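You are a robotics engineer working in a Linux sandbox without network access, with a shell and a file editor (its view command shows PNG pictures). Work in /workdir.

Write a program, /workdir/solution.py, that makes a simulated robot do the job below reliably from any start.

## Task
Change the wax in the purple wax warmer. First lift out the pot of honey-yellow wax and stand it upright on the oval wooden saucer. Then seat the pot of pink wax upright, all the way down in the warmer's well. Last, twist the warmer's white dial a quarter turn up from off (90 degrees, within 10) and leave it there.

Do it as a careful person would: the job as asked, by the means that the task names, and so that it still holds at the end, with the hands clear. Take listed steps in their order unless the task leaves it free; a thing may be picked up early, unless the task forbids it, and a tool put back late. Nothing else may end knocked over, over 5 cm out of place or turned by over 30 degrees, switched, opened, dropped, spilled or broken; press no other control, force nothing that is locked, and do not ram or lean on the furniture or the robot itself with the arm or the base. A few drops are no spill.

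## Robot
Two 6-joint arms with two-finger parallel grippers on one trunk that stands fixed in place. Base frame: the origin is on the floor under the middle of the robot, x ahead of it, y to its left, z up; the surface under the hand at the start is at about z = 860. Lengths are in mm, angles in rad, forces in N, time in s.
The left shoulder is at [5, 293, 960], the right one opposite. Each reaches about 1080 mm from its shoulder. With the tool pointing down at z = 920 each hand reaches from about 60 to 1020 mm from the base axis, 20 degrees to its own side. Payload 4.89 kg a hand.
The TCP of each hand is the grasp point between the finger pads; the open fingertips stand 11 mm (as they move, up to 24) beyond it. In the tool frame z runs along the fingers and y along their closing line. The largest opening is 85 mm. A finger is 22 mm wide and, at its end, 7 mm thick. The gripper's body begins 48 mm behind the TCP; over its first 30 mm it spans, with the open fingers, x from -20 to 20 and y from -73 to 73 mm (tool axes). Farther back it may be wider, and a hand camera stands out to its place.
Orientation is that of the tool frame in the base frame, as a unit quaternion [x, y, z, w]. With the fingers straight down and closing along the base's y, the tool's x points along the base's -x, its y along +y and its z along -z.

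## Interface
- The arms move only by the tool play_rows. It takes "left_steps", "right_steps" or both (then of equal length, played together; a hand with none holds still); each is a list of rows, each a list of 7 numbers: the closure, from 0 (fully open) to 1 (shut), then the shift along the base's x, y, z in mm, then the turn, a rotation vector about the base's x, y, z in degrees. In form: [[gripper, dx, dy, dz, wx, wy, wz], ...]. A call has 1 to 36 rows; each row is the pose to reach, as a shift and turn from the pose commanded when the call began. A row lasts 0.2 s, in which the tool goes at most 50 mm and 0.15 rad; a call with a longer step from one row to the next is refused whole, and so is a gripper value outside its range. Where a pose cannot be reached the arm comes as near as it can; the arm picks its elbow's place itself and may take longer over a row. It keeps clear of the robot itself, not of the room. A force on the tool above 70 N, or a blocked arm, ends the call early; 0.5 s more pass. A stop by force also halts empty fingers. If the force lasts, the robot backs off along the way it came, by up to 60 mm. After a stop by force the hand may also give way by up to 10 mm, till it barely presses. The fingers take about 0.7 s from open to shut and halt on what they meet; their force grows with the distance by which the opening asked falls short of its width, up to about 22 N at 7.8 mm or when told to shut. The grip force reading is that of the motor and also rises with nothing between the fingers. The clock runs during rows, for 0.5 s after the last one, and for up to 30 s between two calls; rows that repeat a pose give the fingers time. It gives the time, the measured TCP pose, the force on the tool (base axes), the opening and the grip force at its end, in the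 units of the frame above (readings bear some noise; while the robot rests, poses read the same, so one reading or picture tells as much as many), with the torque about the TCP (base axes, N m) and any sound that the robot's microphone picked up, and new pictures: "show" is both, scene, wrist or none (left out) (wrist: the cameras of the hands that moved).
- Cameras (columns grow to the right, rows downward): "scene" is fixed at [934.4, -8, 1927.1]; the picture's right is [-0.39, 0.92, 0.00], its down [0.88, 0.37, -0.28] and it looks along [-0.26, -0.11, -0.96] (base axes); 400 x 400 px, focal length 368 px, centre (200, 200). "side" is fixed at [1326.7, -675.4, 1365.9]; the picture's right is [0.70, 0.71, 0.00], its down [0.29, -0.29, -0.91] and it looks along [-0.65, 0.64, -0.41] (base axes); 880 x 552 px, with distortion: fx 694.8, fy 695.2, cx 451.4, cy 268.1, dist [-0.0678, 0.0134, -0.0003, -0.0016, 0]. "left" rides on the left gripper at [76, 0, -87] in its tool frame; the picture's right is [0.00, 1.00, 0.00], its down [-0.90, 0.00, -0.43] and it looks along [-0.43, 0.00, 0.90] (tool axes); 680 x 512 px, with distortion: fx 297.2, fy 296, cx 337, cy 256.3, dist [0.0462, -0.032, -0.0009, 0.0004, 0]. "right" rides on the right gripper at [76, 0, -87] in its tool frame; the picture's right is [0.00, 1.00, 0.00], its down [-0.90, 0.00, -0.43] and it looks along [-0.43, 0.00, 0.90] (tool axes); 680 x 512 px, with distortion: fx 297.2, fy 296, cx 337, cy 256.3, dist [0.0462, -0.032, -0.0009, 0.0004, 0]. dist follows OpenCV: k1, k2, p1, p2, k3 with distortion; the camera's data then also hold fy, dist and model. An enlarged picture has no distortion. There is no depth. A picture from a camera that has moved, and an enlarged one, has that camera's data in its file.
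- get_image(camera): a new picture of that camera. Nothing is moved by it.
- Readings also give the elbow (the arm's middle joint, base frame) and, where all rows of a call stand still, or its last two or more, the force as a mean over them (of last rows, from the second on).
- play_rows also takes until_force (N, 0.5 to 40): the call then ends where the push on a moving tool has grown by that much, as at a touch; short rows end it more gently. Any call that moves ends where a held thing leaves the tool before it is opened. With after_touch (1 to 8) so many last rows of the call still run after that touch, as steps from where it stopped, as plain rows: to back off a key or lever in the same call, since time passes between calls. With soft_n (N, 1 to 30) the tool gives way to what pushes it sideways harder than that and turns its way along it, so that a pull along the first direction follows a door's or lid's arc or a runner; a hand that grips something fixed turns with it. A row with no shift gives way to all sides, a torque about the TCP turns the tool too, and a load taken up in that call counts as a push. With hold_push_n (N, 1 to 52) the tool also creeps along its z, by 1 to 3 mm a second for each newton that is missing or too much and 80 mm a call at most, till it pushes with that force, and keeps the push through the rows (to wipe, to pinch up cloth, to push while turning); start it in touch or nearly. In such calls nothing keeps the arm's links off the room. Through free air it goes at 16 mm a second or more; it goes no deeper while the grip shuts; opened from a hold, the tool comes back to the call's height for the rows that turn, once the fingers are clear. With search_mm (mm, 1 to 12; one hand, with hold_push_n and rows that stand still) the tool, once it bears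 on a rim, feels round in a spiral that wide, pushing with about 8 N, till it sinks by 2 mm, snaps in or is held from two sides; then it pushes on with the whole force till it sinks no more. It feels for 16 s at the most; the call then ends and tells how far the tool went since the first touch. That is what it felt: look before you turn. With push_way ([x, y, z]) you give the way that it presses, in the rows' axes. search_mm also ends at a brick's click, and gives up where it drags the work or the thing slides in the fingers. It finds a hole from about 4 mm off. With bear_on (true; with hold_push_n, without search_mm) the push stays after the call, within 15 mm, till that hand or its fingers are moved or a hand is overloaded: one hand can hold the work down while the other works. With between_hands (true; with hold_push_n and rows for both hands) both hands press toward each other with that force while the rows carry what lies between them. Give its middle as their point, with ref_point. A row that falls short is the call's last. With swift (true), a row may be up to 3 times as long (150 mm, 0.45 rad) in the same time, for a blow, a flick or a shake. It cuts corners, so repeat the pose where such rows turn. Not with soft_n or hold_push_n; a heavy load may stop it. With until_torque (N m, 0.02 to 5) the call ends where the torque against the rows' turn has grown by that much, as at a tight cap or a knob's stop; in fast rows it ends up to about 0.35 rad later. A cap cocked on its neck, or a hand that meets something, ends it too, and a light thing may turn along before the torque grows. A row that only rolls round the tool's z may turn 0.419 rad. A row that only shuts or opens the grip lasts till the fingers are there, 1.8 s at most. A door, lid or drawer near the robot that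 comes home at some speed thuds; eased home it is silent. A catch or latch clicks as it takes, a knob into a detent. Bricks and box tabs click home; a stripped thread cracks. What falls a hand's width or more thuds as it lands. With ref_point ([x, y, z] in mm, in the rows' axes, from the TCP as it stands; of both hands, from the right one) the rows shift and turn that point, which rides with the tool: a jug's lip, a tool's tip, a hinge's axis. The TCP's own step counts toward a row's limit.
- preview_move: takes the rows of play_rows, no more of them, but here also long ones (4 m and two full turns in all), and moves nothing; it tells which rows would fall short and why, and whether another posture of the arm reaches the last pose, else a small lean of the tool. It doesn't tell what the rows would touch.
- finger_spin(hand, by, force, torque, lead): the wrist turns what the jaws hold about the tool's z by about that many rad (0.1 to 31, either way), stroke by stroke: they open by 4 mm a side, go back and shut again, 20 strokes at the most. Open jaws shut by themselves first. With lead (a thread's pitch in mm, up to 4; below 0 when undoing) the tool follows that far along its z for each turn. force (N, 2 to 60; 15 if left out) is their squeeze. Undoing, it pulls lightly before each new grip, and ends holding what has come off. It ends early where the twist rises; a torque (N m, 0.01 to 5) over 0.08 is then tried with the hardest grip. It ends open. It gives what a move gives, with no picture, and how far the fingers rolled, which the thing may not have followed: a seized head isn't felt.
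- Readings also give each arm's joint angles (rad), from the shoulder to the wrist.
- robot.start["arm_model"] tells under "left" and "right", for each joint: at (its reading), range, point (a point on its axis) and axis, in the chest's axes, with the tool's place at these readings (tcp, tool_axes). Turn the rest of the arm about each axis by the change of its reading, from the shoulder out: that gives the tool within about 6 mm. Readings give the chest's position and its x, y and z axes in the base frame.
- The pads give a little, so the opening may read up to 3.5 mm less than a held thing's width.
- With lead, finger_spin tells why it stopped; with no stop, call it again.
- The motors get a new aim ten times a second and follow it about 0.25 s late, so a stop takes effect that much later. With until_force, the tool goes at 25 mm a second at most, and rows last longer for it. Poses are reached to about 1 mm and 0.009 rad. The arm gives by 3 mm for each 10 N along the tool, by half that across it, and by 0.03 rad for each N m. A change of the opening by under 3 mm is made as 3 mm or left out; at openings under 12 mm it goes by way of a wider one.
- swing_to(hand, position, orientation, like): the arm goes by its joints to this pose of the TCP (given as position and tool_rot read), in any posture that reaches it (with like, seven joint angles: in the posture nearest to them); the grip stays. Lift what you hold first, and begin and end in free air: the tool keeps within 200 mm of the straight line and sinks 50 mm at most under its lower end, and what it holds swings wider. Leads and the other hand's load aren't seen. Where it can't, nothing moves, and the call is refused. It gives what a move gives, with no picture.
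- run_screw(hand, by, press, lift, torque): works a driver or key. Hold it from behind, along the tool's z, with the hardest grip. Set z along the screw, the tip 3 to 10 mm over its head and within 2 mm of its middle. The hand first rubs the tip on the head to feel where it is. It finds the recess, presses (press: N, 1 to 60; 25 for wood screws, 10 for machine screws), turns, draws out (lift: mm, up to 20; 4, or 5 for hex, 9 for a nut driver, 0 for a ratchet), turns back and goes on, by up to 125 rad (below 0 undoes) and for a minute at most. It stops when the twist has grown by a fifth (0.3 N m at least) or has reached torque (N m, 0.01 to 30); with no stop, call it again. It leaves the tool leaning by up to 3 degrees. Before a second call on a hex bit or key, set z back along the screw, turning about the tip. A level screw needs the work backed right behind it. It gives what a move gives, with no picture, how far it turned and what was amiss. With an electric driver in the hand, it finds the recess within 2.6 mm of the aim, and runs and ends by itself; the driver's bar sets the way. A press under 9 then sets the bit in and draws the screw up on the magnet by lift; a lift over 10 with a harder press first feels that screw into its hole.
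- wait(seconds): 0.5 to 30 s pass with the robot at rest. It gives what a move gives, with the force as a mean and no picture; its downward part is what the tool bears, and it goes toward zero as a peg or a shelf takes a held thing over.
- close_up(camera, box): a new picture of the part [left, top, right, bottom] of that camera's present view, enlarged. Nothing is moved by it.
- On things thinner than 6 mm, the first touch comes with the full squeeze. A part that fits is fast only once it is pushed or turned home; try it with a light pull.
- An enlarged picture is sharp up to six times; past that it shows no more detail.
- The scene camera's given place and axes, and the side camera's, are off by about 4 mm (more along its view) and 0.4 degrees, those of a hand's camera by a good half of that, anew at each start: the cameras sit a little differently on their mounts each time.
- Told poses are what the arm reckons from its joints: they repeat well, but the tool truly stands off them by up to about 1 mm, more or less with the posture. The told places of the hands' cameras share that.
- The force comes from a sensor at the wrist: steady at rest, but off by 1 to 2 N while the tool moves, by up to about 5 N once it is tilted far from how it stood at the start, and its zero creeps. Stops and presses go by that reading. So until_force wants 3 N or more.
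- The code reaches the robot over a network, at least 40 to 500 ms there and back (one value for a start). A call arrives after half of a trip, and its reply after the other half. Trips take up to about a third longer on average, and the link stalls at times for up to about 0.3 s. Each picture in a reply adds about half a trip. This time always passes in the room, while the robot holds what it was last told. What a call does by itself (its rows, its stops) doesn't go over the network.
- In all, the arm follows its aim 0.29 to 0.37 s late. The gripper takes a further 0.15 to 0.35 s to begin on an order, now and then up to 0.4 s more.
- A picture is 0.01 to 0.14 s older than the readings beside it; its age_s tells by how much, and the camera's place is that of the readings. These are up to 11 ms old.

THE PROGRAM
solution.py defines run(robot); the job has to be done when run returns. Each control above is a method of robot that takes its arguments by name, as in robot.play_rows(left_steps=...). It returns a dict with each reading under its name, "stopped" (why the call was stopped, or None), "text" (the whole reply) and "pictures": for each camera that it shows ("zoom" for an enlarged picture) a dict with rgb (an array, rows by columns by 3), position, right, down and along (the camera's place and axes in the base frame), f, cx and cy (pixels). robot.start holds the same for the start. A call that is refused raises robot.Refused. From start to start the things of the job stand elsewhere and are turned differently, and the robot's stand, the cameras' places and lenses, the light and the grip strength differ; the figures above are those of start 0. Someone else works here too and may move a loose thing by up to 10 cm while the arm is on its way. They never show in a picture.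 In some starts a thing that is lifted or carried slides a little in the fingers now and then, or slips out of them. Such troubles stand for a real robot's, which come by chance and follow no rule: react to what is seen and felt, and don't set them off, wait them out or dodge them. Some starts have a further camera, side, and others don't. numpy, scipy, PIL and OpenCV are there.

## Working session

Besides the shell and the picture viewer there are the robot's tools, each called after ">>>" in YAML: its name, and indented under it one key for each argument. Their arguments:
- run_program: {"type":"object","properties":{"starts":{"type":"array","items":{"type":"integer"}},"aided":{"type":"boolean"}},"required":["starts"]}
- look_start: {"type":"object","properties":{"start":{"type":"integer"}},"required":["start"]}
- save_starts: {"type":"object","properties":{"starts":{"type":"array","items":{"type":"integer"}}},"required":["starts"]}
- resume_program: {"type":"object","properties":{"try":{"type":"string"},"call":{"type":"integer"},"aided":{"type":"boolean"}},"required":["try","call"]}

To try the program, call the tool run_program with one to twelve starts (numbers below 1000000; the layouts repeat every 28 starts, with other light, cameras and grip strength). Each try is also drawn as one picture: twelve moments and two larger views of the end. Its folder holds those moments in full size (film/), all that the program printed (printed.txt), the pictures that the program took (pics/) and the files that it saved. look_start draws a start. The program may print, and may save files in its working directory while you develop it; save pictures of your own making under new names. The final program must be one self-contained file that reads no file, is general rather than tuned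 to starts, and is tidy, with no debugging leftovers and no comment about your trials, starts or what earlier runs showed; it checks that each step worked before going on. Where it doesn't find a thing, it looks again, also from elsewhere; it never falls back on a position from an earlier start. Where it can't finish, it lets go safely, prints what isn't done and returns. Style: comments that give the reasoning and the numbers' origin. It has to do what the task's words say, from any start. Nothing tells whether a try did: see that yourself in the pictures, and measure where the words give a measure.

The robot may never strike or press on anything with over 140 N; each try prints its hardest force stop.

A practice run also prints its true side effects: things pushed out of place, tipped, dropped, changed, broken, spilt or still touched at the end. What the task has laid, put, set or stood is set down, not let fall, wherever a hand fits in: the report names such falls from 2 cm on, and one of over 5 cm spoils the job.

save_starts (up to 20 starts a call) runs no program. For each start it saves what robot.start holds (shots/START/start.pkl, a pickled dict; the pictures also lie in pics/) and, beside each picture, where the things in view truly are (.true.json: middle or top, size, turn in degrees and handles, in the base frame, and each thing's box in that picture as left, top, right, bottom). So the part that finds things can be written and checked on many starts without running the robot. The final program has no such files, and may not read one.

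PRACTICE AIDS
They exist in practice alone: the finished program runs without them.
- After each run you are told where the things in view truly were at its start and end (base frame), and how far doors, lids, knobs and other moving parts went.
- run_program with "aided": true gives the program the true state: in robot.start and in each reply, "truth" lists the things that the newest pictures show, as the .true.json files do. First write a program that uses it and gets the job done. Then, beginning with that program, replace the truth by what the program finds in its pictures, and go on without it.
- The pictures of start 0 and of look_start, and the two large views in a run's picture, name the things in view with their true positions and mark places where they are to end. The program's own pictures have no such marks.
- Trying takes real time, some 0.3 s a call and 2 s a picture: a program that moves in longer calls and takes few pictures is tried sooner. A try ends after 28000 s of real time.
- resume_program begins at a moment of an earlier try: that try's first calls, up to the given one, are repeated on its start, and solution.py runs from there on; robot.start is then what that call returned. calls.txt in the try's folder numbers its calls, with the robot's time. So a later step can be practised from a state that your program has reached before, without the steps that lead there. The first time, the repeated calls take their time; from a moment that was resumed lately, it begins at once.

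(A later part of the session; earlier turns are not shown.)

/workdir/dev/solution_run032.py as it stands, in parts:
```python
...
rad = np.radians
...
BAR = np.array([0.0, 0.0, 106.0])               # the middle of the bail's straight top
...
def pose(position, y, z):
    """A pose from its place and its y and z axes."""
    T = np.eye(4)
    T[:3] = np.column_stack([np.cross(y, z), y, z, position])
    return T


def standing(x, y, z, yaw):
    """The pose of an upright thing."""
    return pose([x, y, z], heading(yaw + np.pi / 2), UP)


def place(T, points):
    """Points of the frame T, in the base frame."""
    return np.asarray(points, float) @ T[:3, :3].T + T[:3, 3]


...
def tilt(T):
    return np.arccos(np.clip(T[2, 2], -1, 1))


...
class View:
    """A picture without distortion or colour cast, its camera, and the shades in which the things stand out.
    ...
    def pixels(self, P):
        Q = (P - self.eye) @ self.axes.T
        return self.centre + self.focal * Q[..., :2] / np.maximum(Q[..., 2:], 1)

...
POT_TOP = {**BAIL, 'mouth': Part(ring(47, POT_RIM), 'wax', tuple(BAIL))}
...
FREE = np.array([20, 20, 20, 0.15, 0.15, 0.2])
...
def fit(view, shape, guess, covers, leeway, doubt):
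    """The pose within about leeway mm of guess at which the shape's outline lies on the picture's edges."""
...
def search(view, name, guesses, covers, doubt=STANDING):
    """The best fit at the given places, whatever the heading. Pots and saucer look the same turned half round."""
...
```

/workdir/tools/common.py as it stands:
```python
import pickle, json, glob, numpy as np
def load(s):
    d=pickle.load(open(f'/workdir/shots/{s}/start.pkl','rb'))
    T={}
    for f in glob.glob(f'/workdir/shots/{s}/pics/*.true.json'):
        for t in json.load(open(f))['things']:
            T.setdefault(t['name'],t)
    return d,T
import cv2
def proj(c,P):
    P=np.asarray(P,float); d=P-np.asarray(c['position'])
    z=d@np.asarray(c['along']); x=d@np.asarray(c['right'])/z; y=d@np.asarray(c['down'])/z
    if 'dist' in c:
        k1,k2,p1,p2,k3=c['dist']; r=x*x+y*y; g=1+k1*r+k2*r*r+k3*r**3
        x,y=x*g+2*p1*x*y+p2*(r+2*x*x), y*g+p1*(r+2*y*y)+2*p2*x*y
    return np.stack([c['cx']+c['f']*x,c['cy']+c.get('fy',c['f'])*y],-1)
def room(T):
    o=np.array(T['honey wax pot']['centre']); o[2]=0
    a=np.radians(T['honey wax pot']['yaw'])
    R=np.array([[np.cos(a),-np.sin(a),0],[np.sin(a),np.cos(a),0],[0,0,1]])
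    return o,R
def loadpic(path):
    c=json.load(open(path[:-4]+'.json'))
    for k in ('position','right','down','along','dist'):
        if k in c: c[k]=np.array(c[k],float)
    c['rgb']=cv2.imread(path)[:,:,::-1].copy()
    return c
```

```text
truly, at the end (base frame, mm): honey wax pot middle [626.0, -368.0, 924.0], turned -43.0 degrees; soap saucer middle [625.0, -368.0, 864.0], turned -48.0 degrees; rose wax pot middle [1032.0, -114.0, 949.0], turned 135.0 degrees; wax warmer well top [1032.0, -113.0, 894.0], turned -44.0 degrees; wax warmer dial middle [966.0, -181.0, 898.0], turned to 90.2 degrees (shut 0.0, open 180.0); skin care fridge door middle [620.0, 138.0, 991.0], turned to 0.0 degrees (shut 0.0, open 110.0); clay mask jar cap middle [601.0, -7.0, 902.0], turned -45.0 degrees; jade face stone middle [535.0, 61.0, 864.0], turned -30.0 degrees; clay mask jar middle [601.0, -7.0, 882.0], turned -45.0 degrees
truly, parts that move: wax warmer dial turns from 0 (shut) to 180 (open) degrees: 0 at the start, 0 to 90.2 on the way, 90.2 at the end; skin care fridge door turns from 0 (shut) to 110 (open) degrees: 0 at the start, 0 to 0 on the way, 0 at the end; facial steamer nozzle turns from -25 (shut) to 20 (open) degrees: 0.2 at the start, 0.2 to 0.2 on the way, 0.2 at the end; facial steamer switch turns from -11 (shut) to 11 (open) degrees: -11 at the start, -11 to -11 on the way, -11 at the end; make-up chest top drawer slides from 0 (shut) to 540 (open) mm: 0 at the start, 0 to 0 on the way, 0 at the end; night mask tube flip top turns from 0 (shut) to 150 (open) degrees: -0 at the start, -0 to -0 on the way, -0 at the end
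Done: stand the pot of honey wax on the saucer.
Done: seat the pot of pink wax in the warmer.
Done: turn the dial a quarter turn up.
Done: leave both pots in their places, with the hands clear.

start 109: the program ran to its end; ended at 162 s after 70 calls; force stops 0; side effects: none; picture: runs/032_start109/film.png
truly, at the start (base frame, mm): honey wax pot middle [1032.0, -113.0, 948.0], turned -45.0 degrees; soap saucer middle [535.0, -215.0, 864.0], turned -149.0 degrees; rose wax pot middle [853.0, -479.0, 915.0], turned 21.0 degrees; wax warmer well top [1032.0, -113.0, 894.0], turned -45.0 degrees; wax warmer dial middle [966.0, -180.0, 898.0], turned to 0.0 degrees (shut 0.0, open 180.0); skin care fridge door middle [620.0, 138.0, 991.0], turned to 0.0 degrees (shut 0.0, open 110.0); eye gel jar cap middle [672.0, 247.0, 1026.0], turned -45.0 degrees; eye gel jar middle [672.0, 247.0, 1010.0], turned -45.0 degrees; serum bottle middle [728.0, 191.0, 1030.0], turned -45.0 degrees; jade face stone middle [535.0, 61.0, 864.0], turned -30.0 degrees; clay mask jar cap middle [601.0, -7.0, 902.0], turned -45.0 degrees; skin care fridge middle [704.0, 223.0, 995.0], turned -45.0 degrees; clay mask jar middle [601.0, -7.0, 882.0], turned -45.0 degrees; gold ring middle [725.0, 311.0, 1282.0], turned -41.0 degrees; jewellery chest bottom drawer middle [779.0, 298.0, 1285.0], slid to 0.0 (shut 0.0, open 90.0); facial steamer nozzle middle [821.0, -13.0, 1044.0], turned to 0.2 degrees (shut -25.0, open 20.0)
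truly, at the end (base frame, mm): honey wax pot middle [536.0, -215.0, 924.0], turned -30.0 degrees; soap saucer middle [535.0, -215.0, 864.0], turned -149.0 degrees; rose wax pot middle [1032.0, -113.0, 949.0], turned 91.0 degrees; wax warmer well top [1032.0, -114.0, 894.0], turned -44.0 degrees; wax warmer dial middle [966.0, -181.0, 898.0], turned to 90.2 degrees (shut 0.0, open 180.0); skin care fridge door middle [620.0, 138.0, 991.0], turned to 0.0 degrees (shut 0.0, open 110.0); eye gel jar cap middle [672.0, 247.0, 1026.0], turned -45.0 degrees; eye gel jar middle [672.0, 247.0, 1010.0], turned -45.0 degrees; serum bottle middle [728.0, 191.0, 1030.0], turned -45.0 degrees; jade face stone middle [535.0, 61.0, 864.0], turned -30.0 degrees; clay mask jar cap middle [601.0, -7.0, 902.0], turned -45.0 degrees; skin care fridge middle [704.0, 223.0, 995.0], turned -45.0 degrees; clay mask jar middle [601.0, -7.0, 882.0], turned -45.0 degrees; gold ring middle [725.0, 311.0, 1282.0], turned -41.0 degrees; jewellery chest bottom drawer middle [779.0, 298.0, 1285.0], slid to 0.0 (shut 0.0, open 90.0); facial steamer nozzle middle [821.0, -13.0, 1044.0], turned to 0.2 degrees (shut -25.0, open 20.0)
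truly, parts that move: wax warmer dial turns from 0 (shut) to 180 (open) degrees: 0 at the start, 0 to 90.2 on the way, 90.2 at the end; skin care fridge door turns from 0 (shut) to 110 (open) degrees: 0 at the start, 0 to 0 on the way, 0 at the end; jewellery chest bottom drawer slides from 0 (shut) to 90 (open) mm: 0 at the start, 0 to 0 on the way, 0 at the end; facial steamer nozzle turns from -25 (shut) to 20 (open) degrees: 0.2 at the start, 0.2 to 0.2 on the way, 0.2 at the end; make-up chest top drawer slides from 0 (shut) to 540 (open) mm: 0 at the start, 0 to 0 on the way, 0 at the end; facial steamer switch turns from -11 (shut) to 11 (open) degrees: -11 at the start, -11 to -11 on the way, -11 at the end
Done: stand the pot of honey wax on the saucer.
Trying again: the pot of pink wax slipped out of the fingers.
Done: seat the pot of pink wax in the warmer.
Done: turn the dial a quarter turn up.
Done: leave both pots in their places, with the hands clear.

start 110: the program ran to its end; ended at 130 s after 57 calls; force stops 0; side effects: none; picture: runs/032_start110/film.png
truly, at the start (base frame, mm): honey wax pot middle [1068.0, -148.0, 948.0], turned -45.0 degrees; soap saucer middle [587.0, -334.0, 864.0], turned -78.0 degrees; rose wax pot middle [903.0, -520.0, 915.0], turned -179.0 degrees; wax warmer well top [1068.0, -148.0, 894.0], turned -45.0 degrees; wax warmer dial middle [1001.0, -215.0, 898.0], turned to 0.0 degrees (shut 0.0, open 180.0); skin care fridge door middle [655.0, 103.0, 991.0], turned to 0.0 degrees (shut 0.0, open 110.0); jade face stone middle [570.0, 26.0, 864.0], turned -30.0 degrees; clay mask jar cap middle [636.0, -42.0, 902.0], turned -45.0 degrees
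truly, at the end (base frame, mm): honey wax pot middle [588.0, -333.0, 924.0], turned -73.0 degrees; soap saucer middle [587.0, -334.0, 864.0], turned -78.0 degrees; rose wax pot middle [1068.0, -148.0, 949.0], turned -90.0 degrees; wax warmer well top [1068.0, -149.0, 894.0], turned -45.0 degrees; wax warmer dial middle [1002.0, -216.0, 898.0], turned to 91.0 degrees (shut 0.0, open 180.0); skin care fridge door middle [655.0, 103.0, 991.0], turned to 0.0 degrees (shut 0.0, open 110.0); jade face stone middle [570.0, 26.0, 864.0], turned -30.0 degrees; clay mask jar cap middle [636.0, -42.0, 902.0], turned -45.0 degrees
truly, parts that move: wax warmer dial turns from 0 (shut) to 180 (open) degrees: 0 at the start, 0 to 91 on the way, 91 at the end; skin care fridge door turns from 0 (shut) to 110 (open) degrees: 0 at the start, 0 to 0 on the way, 0 at the end; facial steamer nozzle turns from -25 (shut) to 20 (open) degrees: 0.2 at the start, 0.2 to 0.2 on the way, 0.2 at the end; facial steamer switch turns from -11 (shut) to 11 (open) degrees: -11 at the start, -11 to -11 on the way, -11 at the end; make-up chest top drawer slides from 0 (shut) to 540 (open) mm: 0 at the start, 0 to 0 on the way, 0 at the end; night mask tube flip top turns from 0 (shut) to 150 (open) degrees: -0 at the start, -0 to -0 on the way, -0 at the end
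Done: stand the pot of honey wax on the saucer.
Done: seat the pot of pink wax in the warmer.
Done: turn the dial a quarter turn up.
Done: leave both pots in their places, with the hands clear.

start 111: the program ran to its end; ended at 110 s after 55 calls; force stops 0; side effects: none; picture: runs/032_start111/film.png
truly, at the start (base frame, mm): honey wax pot middle [997.0, -148.0, 948.0], turned -45.0 degrees; soap saucer middle [464.0, -168.0, 864.0], turned 47.0 degrees; rose wax pot middle [746.0, -383.0, 915.0], turned -59.0 degrees; wax warmer dial middle [931.0, -215.0, 898.0], turned to 0.0 degrees (shut 0.0, open 180.0); skin care fridge door middle [584.0, 103.0, 991.0], turned to 0.0 degrees (shut 0.0, open 110.0); clay mask jar cap middle [566.0, -42.0, 902.0], turned -45.0 degrees; jade face stone middle [500.0, 26.0, 864.0], turned -30.0 degrees; clay mask jar middle [566.0, -42.0, 882.0], turned -45.0 degrees; skin care fridge middle [668.0, 187.0, 995.0], turned -45.0 degrees; facial steamer nozzle middle [786.0, -49.0, 1044.0], turned to 0.2 degrees (shut -25.0, open 20.0); filling cup middle [693.0, -141.0, 903.0], turned -45.0 degrees; facial steamer switch middle [763.0, -26.0, 902.0], turned to -11.0 degrees (shut -11.0, open 11.0); jewellery chest bottom drawer middle [743.0, 263.0, 1285.0], slid to 0.0 (shut 0.0, open 90.0); jewellery chest middle drawer middle [743.0, 263.0, 1327.0], slid to 0.0 (shut 0.0, open 90.0); jewellery chest middle [746.0, 265.0, 1335.0], turned -45.0 degrees; jewellery chest top drawer middle [743.0, 263.0, 1369.0], slid to 0.0 (shut 0.0, open 90.0)
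truly, at the end (base frame, mm): honey wax pot middle [464.0, -168.0, 923.0], turned -14.0 degrees; soap saucer middle [464.0, -168.0, 864.0], turned 47.0 degrees; rose wax pot middle [997.0, -148.0, 949.0], turned -58.0 degrees; wax warmer well top [997.0, -149.0, 894.0], turned -45.0 degrees; wax warmer dial middle [930.0, -215.0, 898.0], turned to 89.6 degrees (shut 0.0, open 180.0); skin care fridge door middle [584.0, 103.0, 991.0], turned to 0.0 degrees (shut 0.0, open 110.0); clay mask jar cap middle [566.0, -42.0, 902.0], turned -45.0 degrees; jade face stone middle [500.0, 26.0, 864.0], turned -30.0 degrees; clay mask jar middle [566.0, -42.0, 882.0], turned -45.0 degrees; skin care fridge middle [668.0, 187.0, 995.0], turned -45.0 degrees; facial steamer nozzle middle [786.0, -49.0, 1044.0], turned to 0.2 degrees (shut -25.0, open 20.0); filling cup middle [693.0, -141.0, 903.0], turned -45.0 degrees; facial steamer switch middle [763.0, -26.0, 902.0], turned to -11.0 degrees (shut -11.0, open 11.0); jewellery chest bottom drawer middle [743.0, 263.0, 1285.0], slid to 0.0 (shut 0.0, open 90.0); jewellery chest middle drawer middle [743.0, 263.0, 1327.0], slid to 0.0 (shut 0.0, open 90.0); jewellery chest middle [746.0, 265.0, 1335.0], turned -45.0 degrees
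truly, parts that move: wax warmer dial turns from 0 (shut) to 180 (open) degrees: 0 at the start, 0 to 89.6 on the way, 89.6 at the end; skin care fridge door turns from 0 (shut) to 110 (open) degrees: 0 at the start, 0 to 0 on the way, 0 at the end; facial steamer nozzle turns from -25 (shut) to 20 (open) degrees: 0.2 at the start, 0.2 to 0.2 on the way, 0.2 at the end; facial steamer switch turns from -11 (shut) to 11 (open) degrees: -11 at the start, -11 to -11 on the way, -11 at the end; jewellery chest bottom drawer slides from 0 (shut) to 90 (open) mm: 0 at the start, 0 to 0 on the way, 0 at the end; jewellery chest middle drawer slides from 0 (shut) to 90 (open) mm: 0 at the start, 0 to 0 on the way, 0 at the end; jewellery chest top drawer slides from 0 (shut) to 90 (open) mm: 0 at the start, 0 to 0 on the way, 0 at the end; make-up chest top drawer slides from 0 (shut) to 540 (open) mm: 0 at the start, 0 to 0 on the way, 0 at the end
Done: stand the pot of honey wax on the saucer.
Done: seat the pot of pink wax in the warmer.
Done: turn the dial a quarter turn up.
Done: leave both pots in their places, with the hands clear.

start 112: the program ran to its end; ended at 105 s after 55 calls; force stops 0; side effects: none; picture: runs/032_start112/film.png
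truly, at the start (base frame, mm): honey wax pot middle [1032.0, -113.0, 948.0], turned -45.0 degrees; soap saucer middle [535.0, -203.0, 864.0], turned -60.0 degrees; rose wax pot middle [824.0, -316.0, 915.0], turned 71.0 degrees; wax warmer well top [1032.0, -113.0, 894.0], turned -45.0 degrees; wax warmer dial middle [966.0, -180.0, 898.0], turned to 0.0 degrees (shut 0.0, open 180.0); skin care fridge door middle [620.0, 138.0, 991.0], turned to 0.0 degrees (shut 0.0, open 110.0); clay mask jar cap middle [601.0, -7.0, 902.0], turned -45.0 degrees; jade face stone middle [535.0, 61.0, 864.0], turned -30.0 degrees; clay mask jar middle [601.0, -7.0, 882.0], turned -45.0 degrees; skin care fridge middle [704.0, 223.0, 995.0], turned -45.0 degrees; facial steamer nozzle middle [821.0, -13.0, 1044.0], turned to 0.2 degrees (shut -25.0, open 20.0); jewellery chest bottom drawer middle [779.0, 298.0, 1285.0], slid to 0.0 (shut 0.0, open 90.0); filling cup middle [728.0, -106.0, 903.0], turned -45.0 degrees; jewellery chest middle drawer middle [779.0, 298.0, 1327.0], slid to 0.0 (shut 0.0, open 90.0); facial steamer switch middle [798.0, 9.0, 902.0], turned to -11.0 degrees (shut -11.0, open 11.0); jewellery chest middle [781.0, 301.0, 1335.0], turned -45.0 degrees
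truly, at the end (base frame, mm): honey wax pot middle [535.0, -203.0, 924.0], turned -14.0 degrees; soap saucer middle [535.0, -203.0, 864.0], turned -60.0 degrees; rose wax pot middle [1032.0, -113.0, 949.0], turned 85.0 degrees; wax warmer well top [1032.0, -113.0, 894.0], turned -45.0 degrees; wax warmer dial middle [965.0, -180.0, 898.0], turned to 90.2 degrees (shut 0.0, open 180.0); skin care fridge door middle [620.0, 138.0, 991.0], turned to 0.0 degrees (shut 0.0, open 110.0); clay mask jar cap middle [601.0, -7.0, 902.0], turned -45.0 degrees; jade face stone middle [535.0, 61.0, 864.0], turned -30.0 degrees; clay mask jar middle [601.0, -7.0, 882.0], turned -45.0 degrees; skin care fridge middle [704.0, 223.0, 995.0], turned -45.0 degrees; facial steamer nozzle middle [821.0, -13.0, 1044.0], turned to 0.2 degrees (shut -25.0, open 20.0); jewellery chest bottom drawer middle [779.0, 298.0, 1285.0], slid to 0.0 (shut 0.0, open 90.0); filling cup middle [728.0, -106.0, 903.0], turned -45.0 degrees; jewellery chest middle drawer middle [779.0, 298.0, 1327.0], slid to 0.0 (shut 0.0, open 90.0); facial steamer switch middle [798.0, 9.0, 902.0], turned to -11.0 degrees (shut -11.0, open 11.0); jewellery chest middle [781.0, 301.0, 1335.0], turned -45.0 degrees
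truly, parts that move: wax warmer dial turns from 0 (shut) to 180 (open) degrees: 0 at the start, 0 to 90.2 on the way, 90.2 at the end; skin care fridge door turns from 0 (shut) to 110 (open) degrees: 0 at the start, 0 to 0 on the way, 0 at the end; facial steamer nozzle turns from -25 (shut) to 20 (open) degrees: 0.2 at the start, 0.2 to 0.2 on the way, 0.2 at the end; jewellery chest bottom drawer slides from 0 (shut) to 90 (open) mm: 0 at the start, 0 to 0 on the way, 0 at the end; jewellery chest middle drawer slides from 0 (shut) to 90 (open) mm: 0 at the start, 0 to 0 on the way, 0 at the end; facial steamer switch turns from -11 (shut) to 11 (open) degrees: -11 at the start, -11 to -11 on the way, -11 at the end
Done: stand the pot of honey wax on the saucer.
Done: seat the pot of pink wax in the warmer.
Done: turn the dial a quarter turn up.
Done: leave both pots in their places, with the hands clear.

start 113: the program ran to its end; ended at 106 s after 55 calls; force stops 0; side effects: none; picture: runs/032_start113/film.png
truly, at the start (base frame, mm): honey wax pot middle [997.0, -148.0, 948.0], turned -45.0 degrees; soap saucer middle [478.0, -296.0, 864.0], turned -123.0 degrees; rose wax pot middle [742.0, -406.0, 915.0], turned 57.0 degrees; wax warmer well top [997.0, -148.0, 894.0], turned -45.0 degrees; wax warmer dial middle [931.0, -215.0, 898.0], turned to 0.0 degrees (shut 0.0, open 180.0); skin care fridge door middle [584.0, 103.0, 991.0], turned to 0.0 degrees (shut 0.0, open 110.0); eye gel jar middle [636.0, 212.0, 1010.0], turned -45.0 degrees; clay mask jar cap middle [566.0, -42.0, 902.0], turned -45.0 degrees; jade face stone middle [500.0, 26.0, 864.0], turned -30.0 degrees; skin care fridge middle [668.0, 187.0,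 995.0], turned -45.0 degrees; clay mask jar middle [566.0, -42.0, 882.0], turned -45.0 degrees; jewellery chest bottom drawer middle [743.0, 263.0, 1285.0], slid to 0.0 (shut 0.0, open 90.0); jewellery chest middle drawer middle [743.0, 263.0, 1327.0], slid to 0.0 (shut 0.0, open 90.0); jewellery chest top drawer middle [743.0, 263.0, 1369.0], slid to 0.0 (shut 0.0, open 90.0); jewellery chest middle [746.0, 265.0, 1335.0], turned -45.0 degrees
truly, at the end (base frame, mm): honey wax pot middle [479.0, -295.0, 924.0], turned -14.0 degrees; soap saucer middle [478.0, -296.0, 864.0], turned -123.0 degrees; rose wax pot middle [996.0, -148.0, 949.0], turned 102.0 degrees; wax warmer well top [997.0, -149.0, 894.0], turned -45.0 degrees; wax warmer dial middle [930.0, -215.0, 898.0], turned to 89.7 degrees (shut 0.0, open 180.0); skin care fridge door middle [584.0, 103.0, 991.0], turned to 0.0 degrees (shut 0.0, open 110.0); eye gel jar middle [636.0, 212.0, 1010.0], turned -45.0 degrees; clay mask jar cap middle [566.0, -42.0, 902.0], turned -45.0 degrees; jade face stone middle [500.0, 26.0, 864.0], turned -30.0 degrees; skin care fridge middle [668.0, 187.0, 995.0], turned -45.0 degrees; clay mask jar middle [566.0, -42.0, 882.0], turned -45.0 degrees; jewellery chest bottom drawer middle [743.0, 263.0, 1285.0], slid to 0.0 (shut 0.0, open 90.0); jewellery chest middle drawer middle [743.0, 263.0, 1327.0], slid to 0.0 (shut 0.0, open 90.0); jewellery chest top drawer middle [743.0, 263.0, 1369.0], slid to 0.0 (shut 0.0, open 90.0); jewellery chest middle [746.0, 265.0, 1335.0], turned -45.0 degrees; filling cup middle [693.0, -141.0, 903.0], turned -45.0 degrees
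truly, parts that move: wax warmer dial turns from 0 (shut) to 180 (open) degrees: 0 at the start, 0 to 89.7 on the way, 89.7 at the end; skin care fridge door turns from 0 (shut) to 110 (open) degrees: 0 at the start, 0 to 0 on the way, 0 at the end; jewellery chest bottom drawer slides from 0 (shut) to 90 (open) mm: 0 at the start, 0 to 0 on the way, 0 at the end; jewellery chest middle drawer slides from 0 (shut) to 90 (open) mm: 0 at the start, 0 to 0 on the way, 0 at the end; jewellery chest top drawer slides from 0 (shut) to 90 (open) mm: 0 at the start, 0 to 0 on the way, 0 at the end; facial steamer nozzle turns from -25 (shut) to 20 (open) degrees: 0.2 at the start, 0.2 to 0.2 on the way, 0.2 at the end; facial steamer switch turns from -11 (shut) to 11 (open) degrees: -11 at the start, -11 to -11 on the way, -11 at the end; make-up chest top drawer slides from 0 (shut) to 540 (open) mm: 0 at the start, 0 to 0 on the way, 0 at the end
Done: stand the pot of honey wax on the saucer.
Done: seat the pot of pink wax in the warmer.
Done: turn the dial a quarter turn up.
Done: leave both pots in their places, with the hands clear.

start 114: the program ran to its end; ended at 151 s after 74 calls; force stops 0; side effects: none; picture: runs/032_start114/film.png
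truly, at the start (base frame, mm): honey wax pot middle [1068.0, -148.0, 948.0], turned -45.0 degrees; soap saucer middle [564.0, -279.0, 864.0], turned -153.0 degrees; rose wax pot middle [895.0, -223.0, 915.0], turned -150.0 degrees; wax warmer dial middle [1001.0, -215.0, 898.0], turned to 0.0 degrees (shut 0.0, open 180.0); skin care fridge door middle [655.0, 103.0, 991.0], turned to 0.0 degrees (shut 0.0, open 110.0); jade face stone middle [570.0, 26.0, 864.0], turned -30.0 degrees; clay mask jar cap middle [636.0, -42.0, 902.0], turned -45.0 degrees; clay mask jar middle [636.0, -42.0, 882.0], turned -45.0 degrees
truly, at the end (base frame, mm): honey wax pot middle [563.0, -278.0, 923.0], turned -75.0 degrees; soap saucer middle [564.0, -279.0, 864.0], turned -153.0 degrees; rose wax pot middle [1067.0, -148.0, 949.0], turned -105.0 degrees; wax warmer dial middle [999.0, -214.0, 898.0], turned to 90.1 degrees (shut 0.0, open 180.0); skin care fridge door middle [655.0, 103.0, 991.0], turned to 0.0 degrees (shut 0.0, open 110.0); jade face stone middle [570.0, 26.0, 864.0], turned -30.0 degrees; clay mask jar cap middle [636.0, -42.0, 902.0], turned -45.0 degrees; clay mask jar middle [636.0, -42.0, 882.0], turned -45.0 degrees
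truly, parts that move: wax warmer dial turns from 0 (shut) to 180 (open) degrees: 0 at the start, 0 to 90.1 on the way, 90.1 at the end; skin care fridge door turns from 0 (shut) to 110 (open) degrees: 0 at the start, 0 to 0 on the way, 0 at the end; facial steamer nozzle turns from -25 (shut) to 20 (open) degrees: 0.2 at the start, 0.2 to 0.2 on the way, 0.2 at the end; facial steamer switch turns from -11 (shut) to 11 (open) degrees: -11 at the start, -11 to -11 on the way, -11 at the end; make-up chest top drawer slides from 0 (shut) to 540 (open) mm: 0 at the start, 0 to 0 on the way, 0 at the end; make-up chest third drawer slides from 0 (shut) to 540 (open) mm: 0 at the start, 0 to 0 on the way, 0 at the end; nail remover flip top turns from 0 (shut) to 150 (open) degrees: -0 at the start, -0 to -0 on the way, -0 at the end; nail lamp start button slides from 0 (shut) to 4 (open) mm: -0 at the start, -0 to -0 on the way, -0 at the end
Done: stand the pot of honey wax on the saucer.
Trying again: the pot of pink wax does not stand properly on the warmer.
Done: seat the pot of pink wax in the warmer.
Done: turn the dial a quarter turn up.
Done: leave both pots in their places, with the hands clear.

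start 178: the program ran to its end; ended at 122 s after 69 calls; force stops 0; side effects: none; picture: runs/032_start178/film.png
truly, at the start (base frame, mm): honey wax pot middle [810.0, 700.0, 948.0], turned 0.0 degrees; soap saucer middle [469.0, 323.0, 864.0], turned 99.0 degrees; rose wax pot middle [811.0, 274.0, 915.0], turned 114.0 degrees; wax warmer dial middle [810.0, 606.0, 898.0], turned to 0.0 degrees (shut 0.0, open 180.0); facial steamer nozzle middle [590.0, 621.0, 1044.0], turned to 0.2 degrees (shut -25.0, open 20.0); skin care fridge door middle [341.0, 586.0, 991.0], turned to 0.0 degrees (shut 0.0, open 110.0); clay mask jar cap middle [430.0, 470.0, 902.0], turned 0.0 degrees; eye cream jar middle [575.0, 785.0, 1293.0], turned 28.0 degrees; face wash bottle middle [495.0, 794.0, 1342.0], turned -1.0 degrees; eye cream jar cap middle [575.0, 785.0, 1314.0], turned 28.0 degrees; skin care fridge middle [340.0, 705.0, 995.0], turned 0.0 degrees; clay mask jar middle [430.0, 470.0, 882.0], turned 0.0 degrees; filling cup middle [590.0, 490.0, 903.0], turned 0.0 degrees; facial steamer switch middle [558.0, 620.0, 902.0], turned to -11.0 degrees (shut -11.0, open 11.0); jewellery chest bottom drawer middle [340.0, 811.0, 1285.0], slid to 0.0 (shut 0.0, open 90.0); jewellery chest middle drawer middle [340.0, 811.0, 1327.0], slid to 0.0 (shut 0.0, open 90.0)
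truly, at the end (base frame, mm): honey wax pot middle [469.0, 324.0, 924.0], turned 16.0 degrees; soap saucer middle [469.0, 323.0, 864.0], turned 99.0 degrees; rose wax pot middle [810.0, 698.0, 949.0], turned -172.0 degrees; wax warmer dial middle [810.0, 604.0, 898.0], turned to 89.7 degrees (shut 0.0, open 180.0); facial steamer nozzle middle [590.0, 621.0, 1044.0], turned to 0.2 degrees (shut -25.0, open 20.0); skin care fridge door middle [341.0, 586.0, 991.0], turned to 0.0 degrees (shut 0.0, open 110.0); eye cream jar middle [575.0, 785.0, 1293.0], turned 28.0 degrees; face wash bottle middle [495.0, 794.0, 1342.0], turned -1.0 degrees; eye cream jar cap middle [575.0, 785.0, 1314.0], turned 28.0 degrees; skin care fridge middle [340.0, 705.0, 995.0], turned 0.0 degrees; jewellery chest bottom drawer middle [340.0, 811.0, 1285.0], slid to 0.0 (shut 0.0, open 90.0); jewellery chest middle drawer middle [340.0, 811.0, 1327.0], slid to 0.0 (shut 0.0, open 90.0); clay mask jar cap middle [430.0, 470.0, 902.0], turned 0.0 degrees; facial steamer switch middle [558.0, 620.0, 902.0], turned to -11.0 degrees (shut -11.0, open 11.0); jewellery chest middle [340.0, 815.0, 1335.0], turned 0.0 degrees; jewellery chest top drawer middle [340.0, 811.0, 1369.0], slid to 0.0 (shut 0.0, open 90.0)
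truly, parts that move: wax warmer dial turns from 0 (shut) to 180 (open) degrees: 0 at the start, 0 to 89.7 on the way, 89.7 at the end; facial steamer nozzle turns from -25 (shut) to 20 (open) degrees: 0.2 at the start, 0.2 to 0.2 on the way, 0.2 at the end; skin care fridge door turns from 0 (shut) to 110 (open) degrees: 0 at the start, 0 to 0 on the way, 0 at the end; facial steamer switch turns from -11 (shut) to 11 (open) degrees: -11 at the start, -11 to -11 on the way, -11 at the end; jewellery chest bottom drawer slides from 0 (shut) to 90 (open) mm: 0 at the start, 0 to 0 on the way, 0 at the end; jewellery chest middle drawer slides from 0 (shut) to 90 (open) mm: 0 at the start, 0 to 0 on the way, 0 at the end; make-up chest top drawer slides from 0 (shut) to 540 (open) mm: 0 at the start, 0 to 0 on the way, 0 at the end; make-up chest third drawer slides from 0 (shut) to 540 (open) mm: 0 at the start, 0 to 0 on the way, 0 at the end
Done: stand the pot of honey wax on the saucer.
Done: seat the pot of pink wax in the warmer.
Done: turn the dial a quarter turn up.
Done: leave both pots in their places, with the hands clear.

start 143: the program ran to its end; ended at 105 s after 55 calls; force stops 0; side effects: none; picture: runs/032_start143/film.png
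truly, at the start (base frame, mm): honey wax pot middle [1032.0, -184.0, 948.0], turned -45.0 degrees; soap saucer middle [759.0, -396.0, 864.0], turned 151.0 degrees; rose wax pot middle [831.0, -269.0, 915.0], turned 39.0 degrees; wax warmer well top [1032.0, -184.0, 894.0], turned -45.0 degrees; wax warmer dial middle [966.0, -250.0, 898.0], turned to 0.0 degrees (shut 0.0, open 180.0); skin care fridge door middle [620.0, 67.0, 991.0], turned to 0.0 degrees (shut 0.0, open 110.0); filling cup middle [728.0, -177.0, 903.0], turned -45.0 degrees; jade face stone middle [535.0, -10.0, 864.0], turned -30.0 degrees; clay mask jar cap middle [601.0, -78.0, 902.0], turned -45.0 degrees; skin care fridge middle [704.0, 152.0, 995.0], turned -45.0 degrees; jewellery chest bottom drawer middle [779.0, 227.0, 1285.0], slid to 0.0 (shut 0.0, open 90.0); clay mask jar middle [601.0, -78.0, 882.0], turned -45.0 degrees; jewellery chest middle drawer middle [779.0, 227.0, 1327.0], slid to 0.0 (shut 0.0, open 90.0); jewellery chest top drawer middle [779.0, 227.0, 1369.0], slid to 0.0 (shut 0.0, open 90.0); facial steamer nozzle middle [821.0, -84.0, 1044.0], turned to 0.2 degrees (shut -25.0, open 20.0)
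truly, at the end (base frame, mm): honey wax pot middle [760.0, -395.0, 924.0], turned -44.0 degrees; soap saucer middle [759.0, -396.0, 864.0], turned 151.0 degrees; rose wax pot middle [1032.0, -183.0, 949.0], turned 70.0 degrees; wax warmer well top [1032.0, -184.0, 894.0], turned -45.0 degrees; wax warmer dial middle [965.0, -251.0, 898.0], turned to 89.2 degrees (shut 0.0, open 180.0); skin care fridge door middle [620.0, 67.0, 991.0], turned to 0.0 degrees (shut 0.0, open 110.0); filling cup middle [728.0, -177.0, 903.0], turned -45.0 degrees; jade face stone middle [535.0, -10.0, 864.0], turned -30.0 degrees; clay mask jar cap middle [601.0, -78.0, 902.0], turned -45.0 degrees; skin care fridge middle [704.0, 152.0, 995.0], turned -45.0 degrees; jewellery chest bottom drawer middle [779.0, 227.0, 1285.0], slid to 0.0 (shut 0.0, open 90.0); clay mask jar middle [601.0, -78.0, 882.0], turned -45.0 degrees; jewellery chest middle drawer middle [779.0, 227.0, 1327.0], slid to 0.0 (shut 0.0, open 90.0); jewellery chest top drawer middle [779.0, 227.0, 1369.0], slid to 0.0 (shut 0.0, open 90.0); facial steamer nozzle middle [821.0, -84.0, 1044.0], turned to 0.2 degrees (shut -25.0, open 20.0)
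truly, parts that move: wax warmer dial turns from 0 (shut) to 180 (open) degrees: 0 at the start, 0 to 89.3 on the way, 89.2 at the end; skin care fridge door turns from 0 (shut) to 110 (open) degrees: 0 at the start, 0 to 0 on the way, 0 at the end; jewellery chest bottom drawer slides from 0 (shut) to 90 (open) mm: 0 at the start, 0 to 0 on the way, 0 at the end; jewellery chest middle drawer slides from 0 (shut) to 90 (open) mm: 0 at the start, 0 to 0 on the way, 0 at the end; jewellery chest top drawer slides from 0 (shut) to 90 (open) mm: 0 at the start, 0 to 0 on the way, 0 at the end; facial steamer nozzle turns from -25 (shut) to 20 (open) degrees: 0.2 at the start, 0.2 to 0.2 on the way, 0.2 at the end; facial steamer switch turns from -11 (shut) to 11 (open) degrees: -11 at the start, -11 to -11 on the way, -11 at the end; night mask tube flip top turns from 0 (shut) to 150 (open) degrees: -0 at the start, -0 to -0 on the way, -0 at the end
Done: stand the pot of honey wax on the saucer.
Done: seat the pot of pink wax in the warmer.
Done: turn the dial a quarter turn up.
Done: leave both pots in their places, with the hands clear.
```

View /workdir/runs/032_start114/film.png

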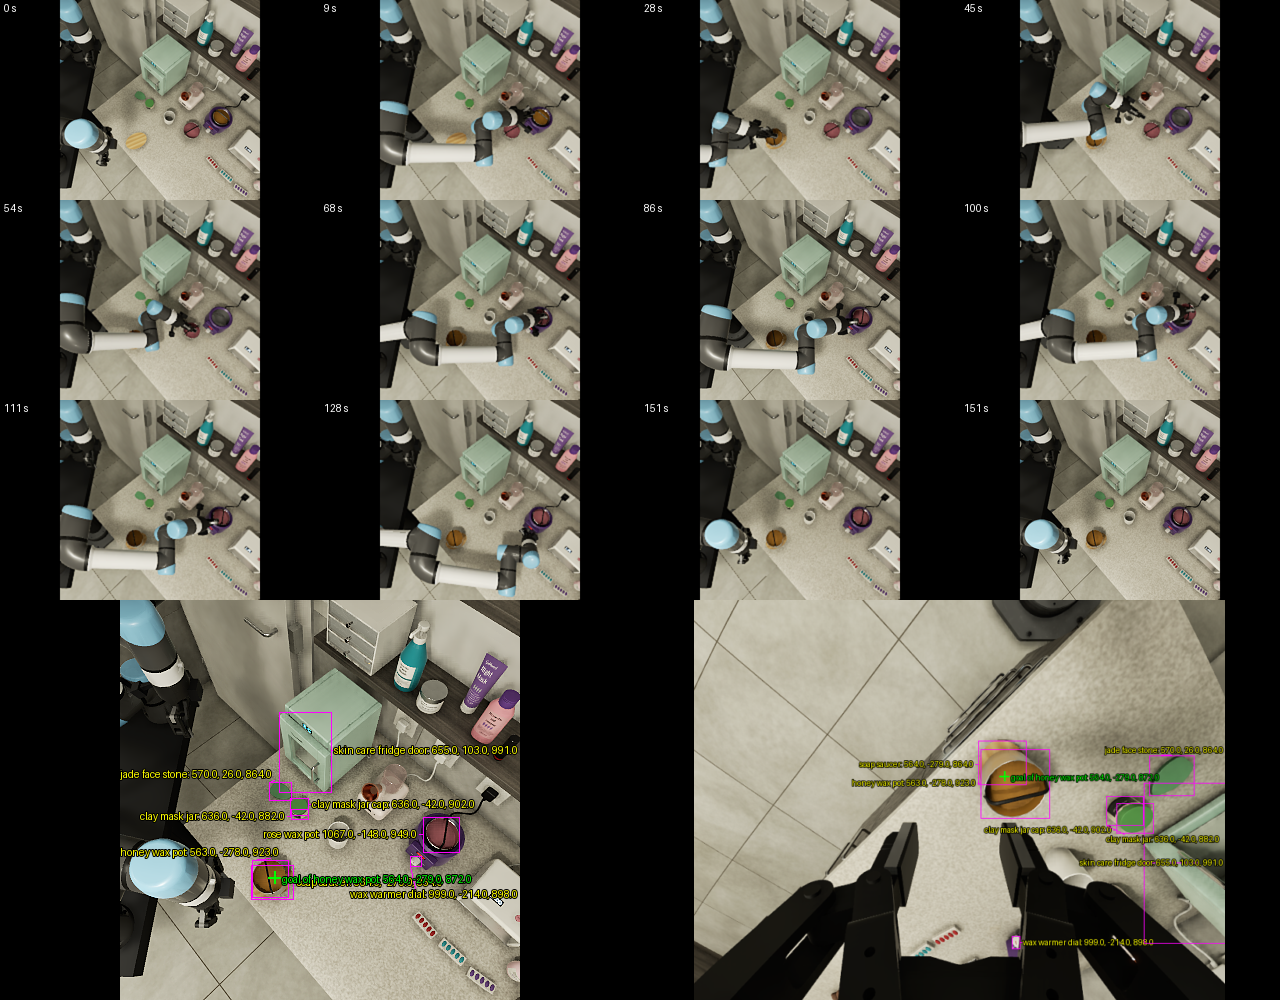

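View /workdir/runs/032_start109/film.png

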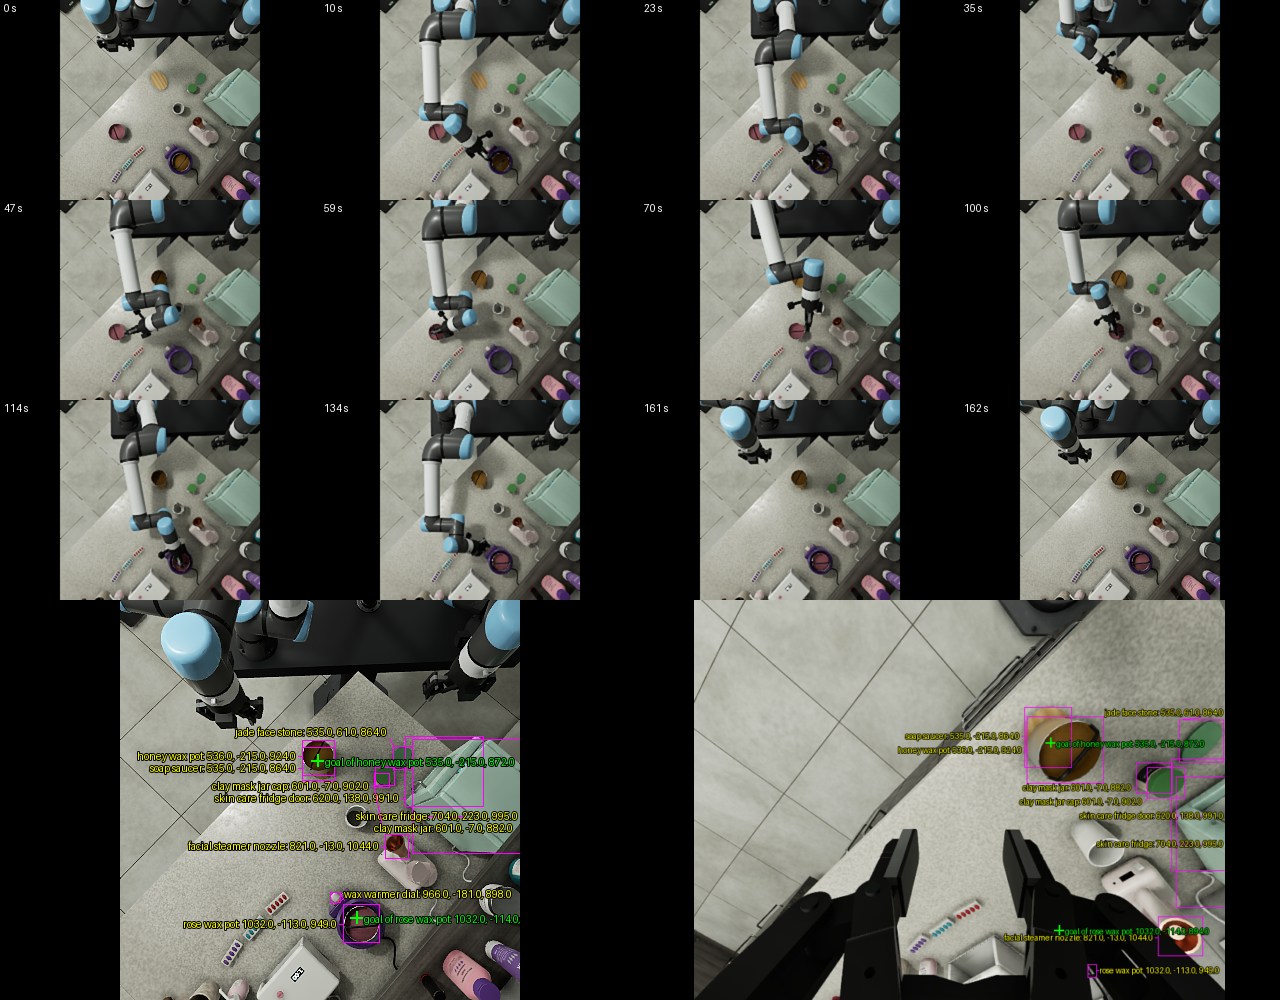

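```bash
cd /workdir && cut -c1-140 runs/032_start114/calls.txt | sed -n 24,62p; ls runs/032_start114/pics/*.png | xargs -n1 basename | tr '\n' ' '; ls runs/032_start109/pics/*.png | xargs -n1 basename | tr '\n' ' '; md5sum solution.py runs/032_start114/solution.py
```

```text
24 46.4 s close_up
25 48.2 s play_rows
26 48.3 s get_image
27 50.0 s play_rows
28 53.5 s play_rows
29 55.2 s play_rows
30 57.1 s play_rows
31 57.2 s get_image
32 60.5 s play_rows
33 60.5 s get_image
34 62.0 s play_rows
35 67.9 s play_rows
36 69.5 s play_rows
37 72.6 s play_rows
38 72.6 s get_image
39 76.4 s play_rows
40 76.4 s get_image
41 77.2 s get_image
42 84.9 s play_rows
43 84.9 s get_image
44 85.7 s get_image
45 87.5 s play_rows
46 87.5 s get_image
47 89.5 s play_rows
48 93.0 s play_rows
49 95.6 s play_rows
50 97.6 s play_rows
51 97.6 s get_image
52 99.8 s play_rows
53 105.7 s play_rows
54 108.2 s play_rows
55 111.3 s play_rows
56 111.3 s get_image
57 118.6 s play_rows
58 118.7 s get_image
59 122.3 s play_rows
60 124.0 s play_rows
61 127.5 s play_rows
62 129.2 s play_rows
000_left.png 000_right.png 000_scene.png 000_side.png 001_scene.png 002_zoom.png 003_zoom.png 004_zoom.png 005_zoom.png 008_right.png 009_scene.png 011_right.png 018_right.png 024_right.png 027_right.png 028_scene.png 029_zoom.png 031_right.png 037_right.png 040_right.png 046_right.png 049_right.png 050_right.png 053_right.png 054_scene.png 056_right.png 062_right.png 069_right.png 073_right.png 080_right.png 083_right.png 090_right.png 093_scene.png 000_left.png 000_right.png 000_scene.png 000_side.png 001_scene.png 002_zoom.png 003_zoom.png 004_zoom.png 005_zoom.png 008_right.png 009_scene.png 011_right.png 019_right.png 026_right.png 029_right.png 030_scene.png 032_right.png 039_right.png 045_right.png 046_right.png 048_right.png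 049_scene.png 051_right.png 058_right.png 061_right.png 067_right.png 070_right.png 077_right.png 080_right.png 087_right.png 090_scene.png 827251b28e2bec3833944e8836cd2a8e  solution.py
827251b28e2bec3833944e8836cd2a8e  runs/032_start114/solution.py
```

```bash
cd /workdir && cat > /tmp/t27.py <<'P'
exec(open('/workdir/tools/pl.py').read())
r='/workdir/runs/032_start114/pics/'
ims=[]
for n in ('046','069'):
    pic=loadpic(r+n+'_right.png'); v=View(pic)
    P=standing(1067,-148,894,rad(-105))
    s=search(v,'pink',[P],[]); f=fit(v,POT_TOP,s.pose,[],4,FREE)
    print(n,'%.2f'%s.score,s.pose[:3,3].round(1),'| free %.2f'%f.score,place(f.pose,BAR).round(1),'tilt %.1f'%np.degrees(tilt(f.pose)))
    c=v.pixels(place(P,[0,0,70])); h=110
    ims.append(cv2.warpAffine(np.ascontiguousarray(pic['rgb'][:,:,::-1]),np.array([[250/h,0,250-c[0]*250/h],[0,250/h,250-c[1]*250/h]]),(500,500),flags=cv2.INTER_CUBIC))
cv2.imwrite('/tmp/a.png',np.hstack(ims))
P
python /tmp/t27.py
```

```text
046 0.59 [1063.7 -151.   893.8] | free 0.69 [1065.  -149.9  998.4] tilt 4.2
069 0.82 [1069.9 -146.   893.8] | free 0.80 [1070.4 -145.9  999.1] tilt 0.2
```

View /tmp/a.png

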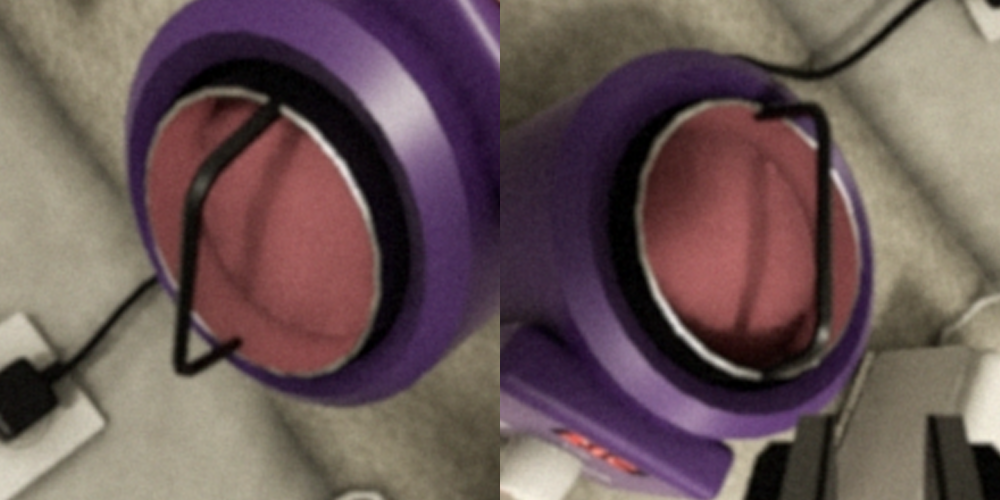

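```bash
cd /workdir && cmp solution.py runs/032_start143/solution.py && echo "same as tested" && grep -n -i -E "#.*(trial|tried|earlier run|layout|start [0-9]|debug|todo|fixme)" solution.py; grep -n "print(" solution.py; grep -h "Trying again\|Giving up\|Not done" runs/032_*/printed.txt
```

```text
same as tested
1249:                print(f'Trying again: {setback}.')
1498:            print(f'Done: {task}.')
1501:        print(f'Giving up: {trouble}.')
1505:        print(f'Not done: {task}.')
Trying again: the pot of pink wax has slid toward the fingertips.
Trying again: the pot of pink wax slipped out of the fingers.
Trying again: the pot of pink wax does not stand properly on the warmer.
```

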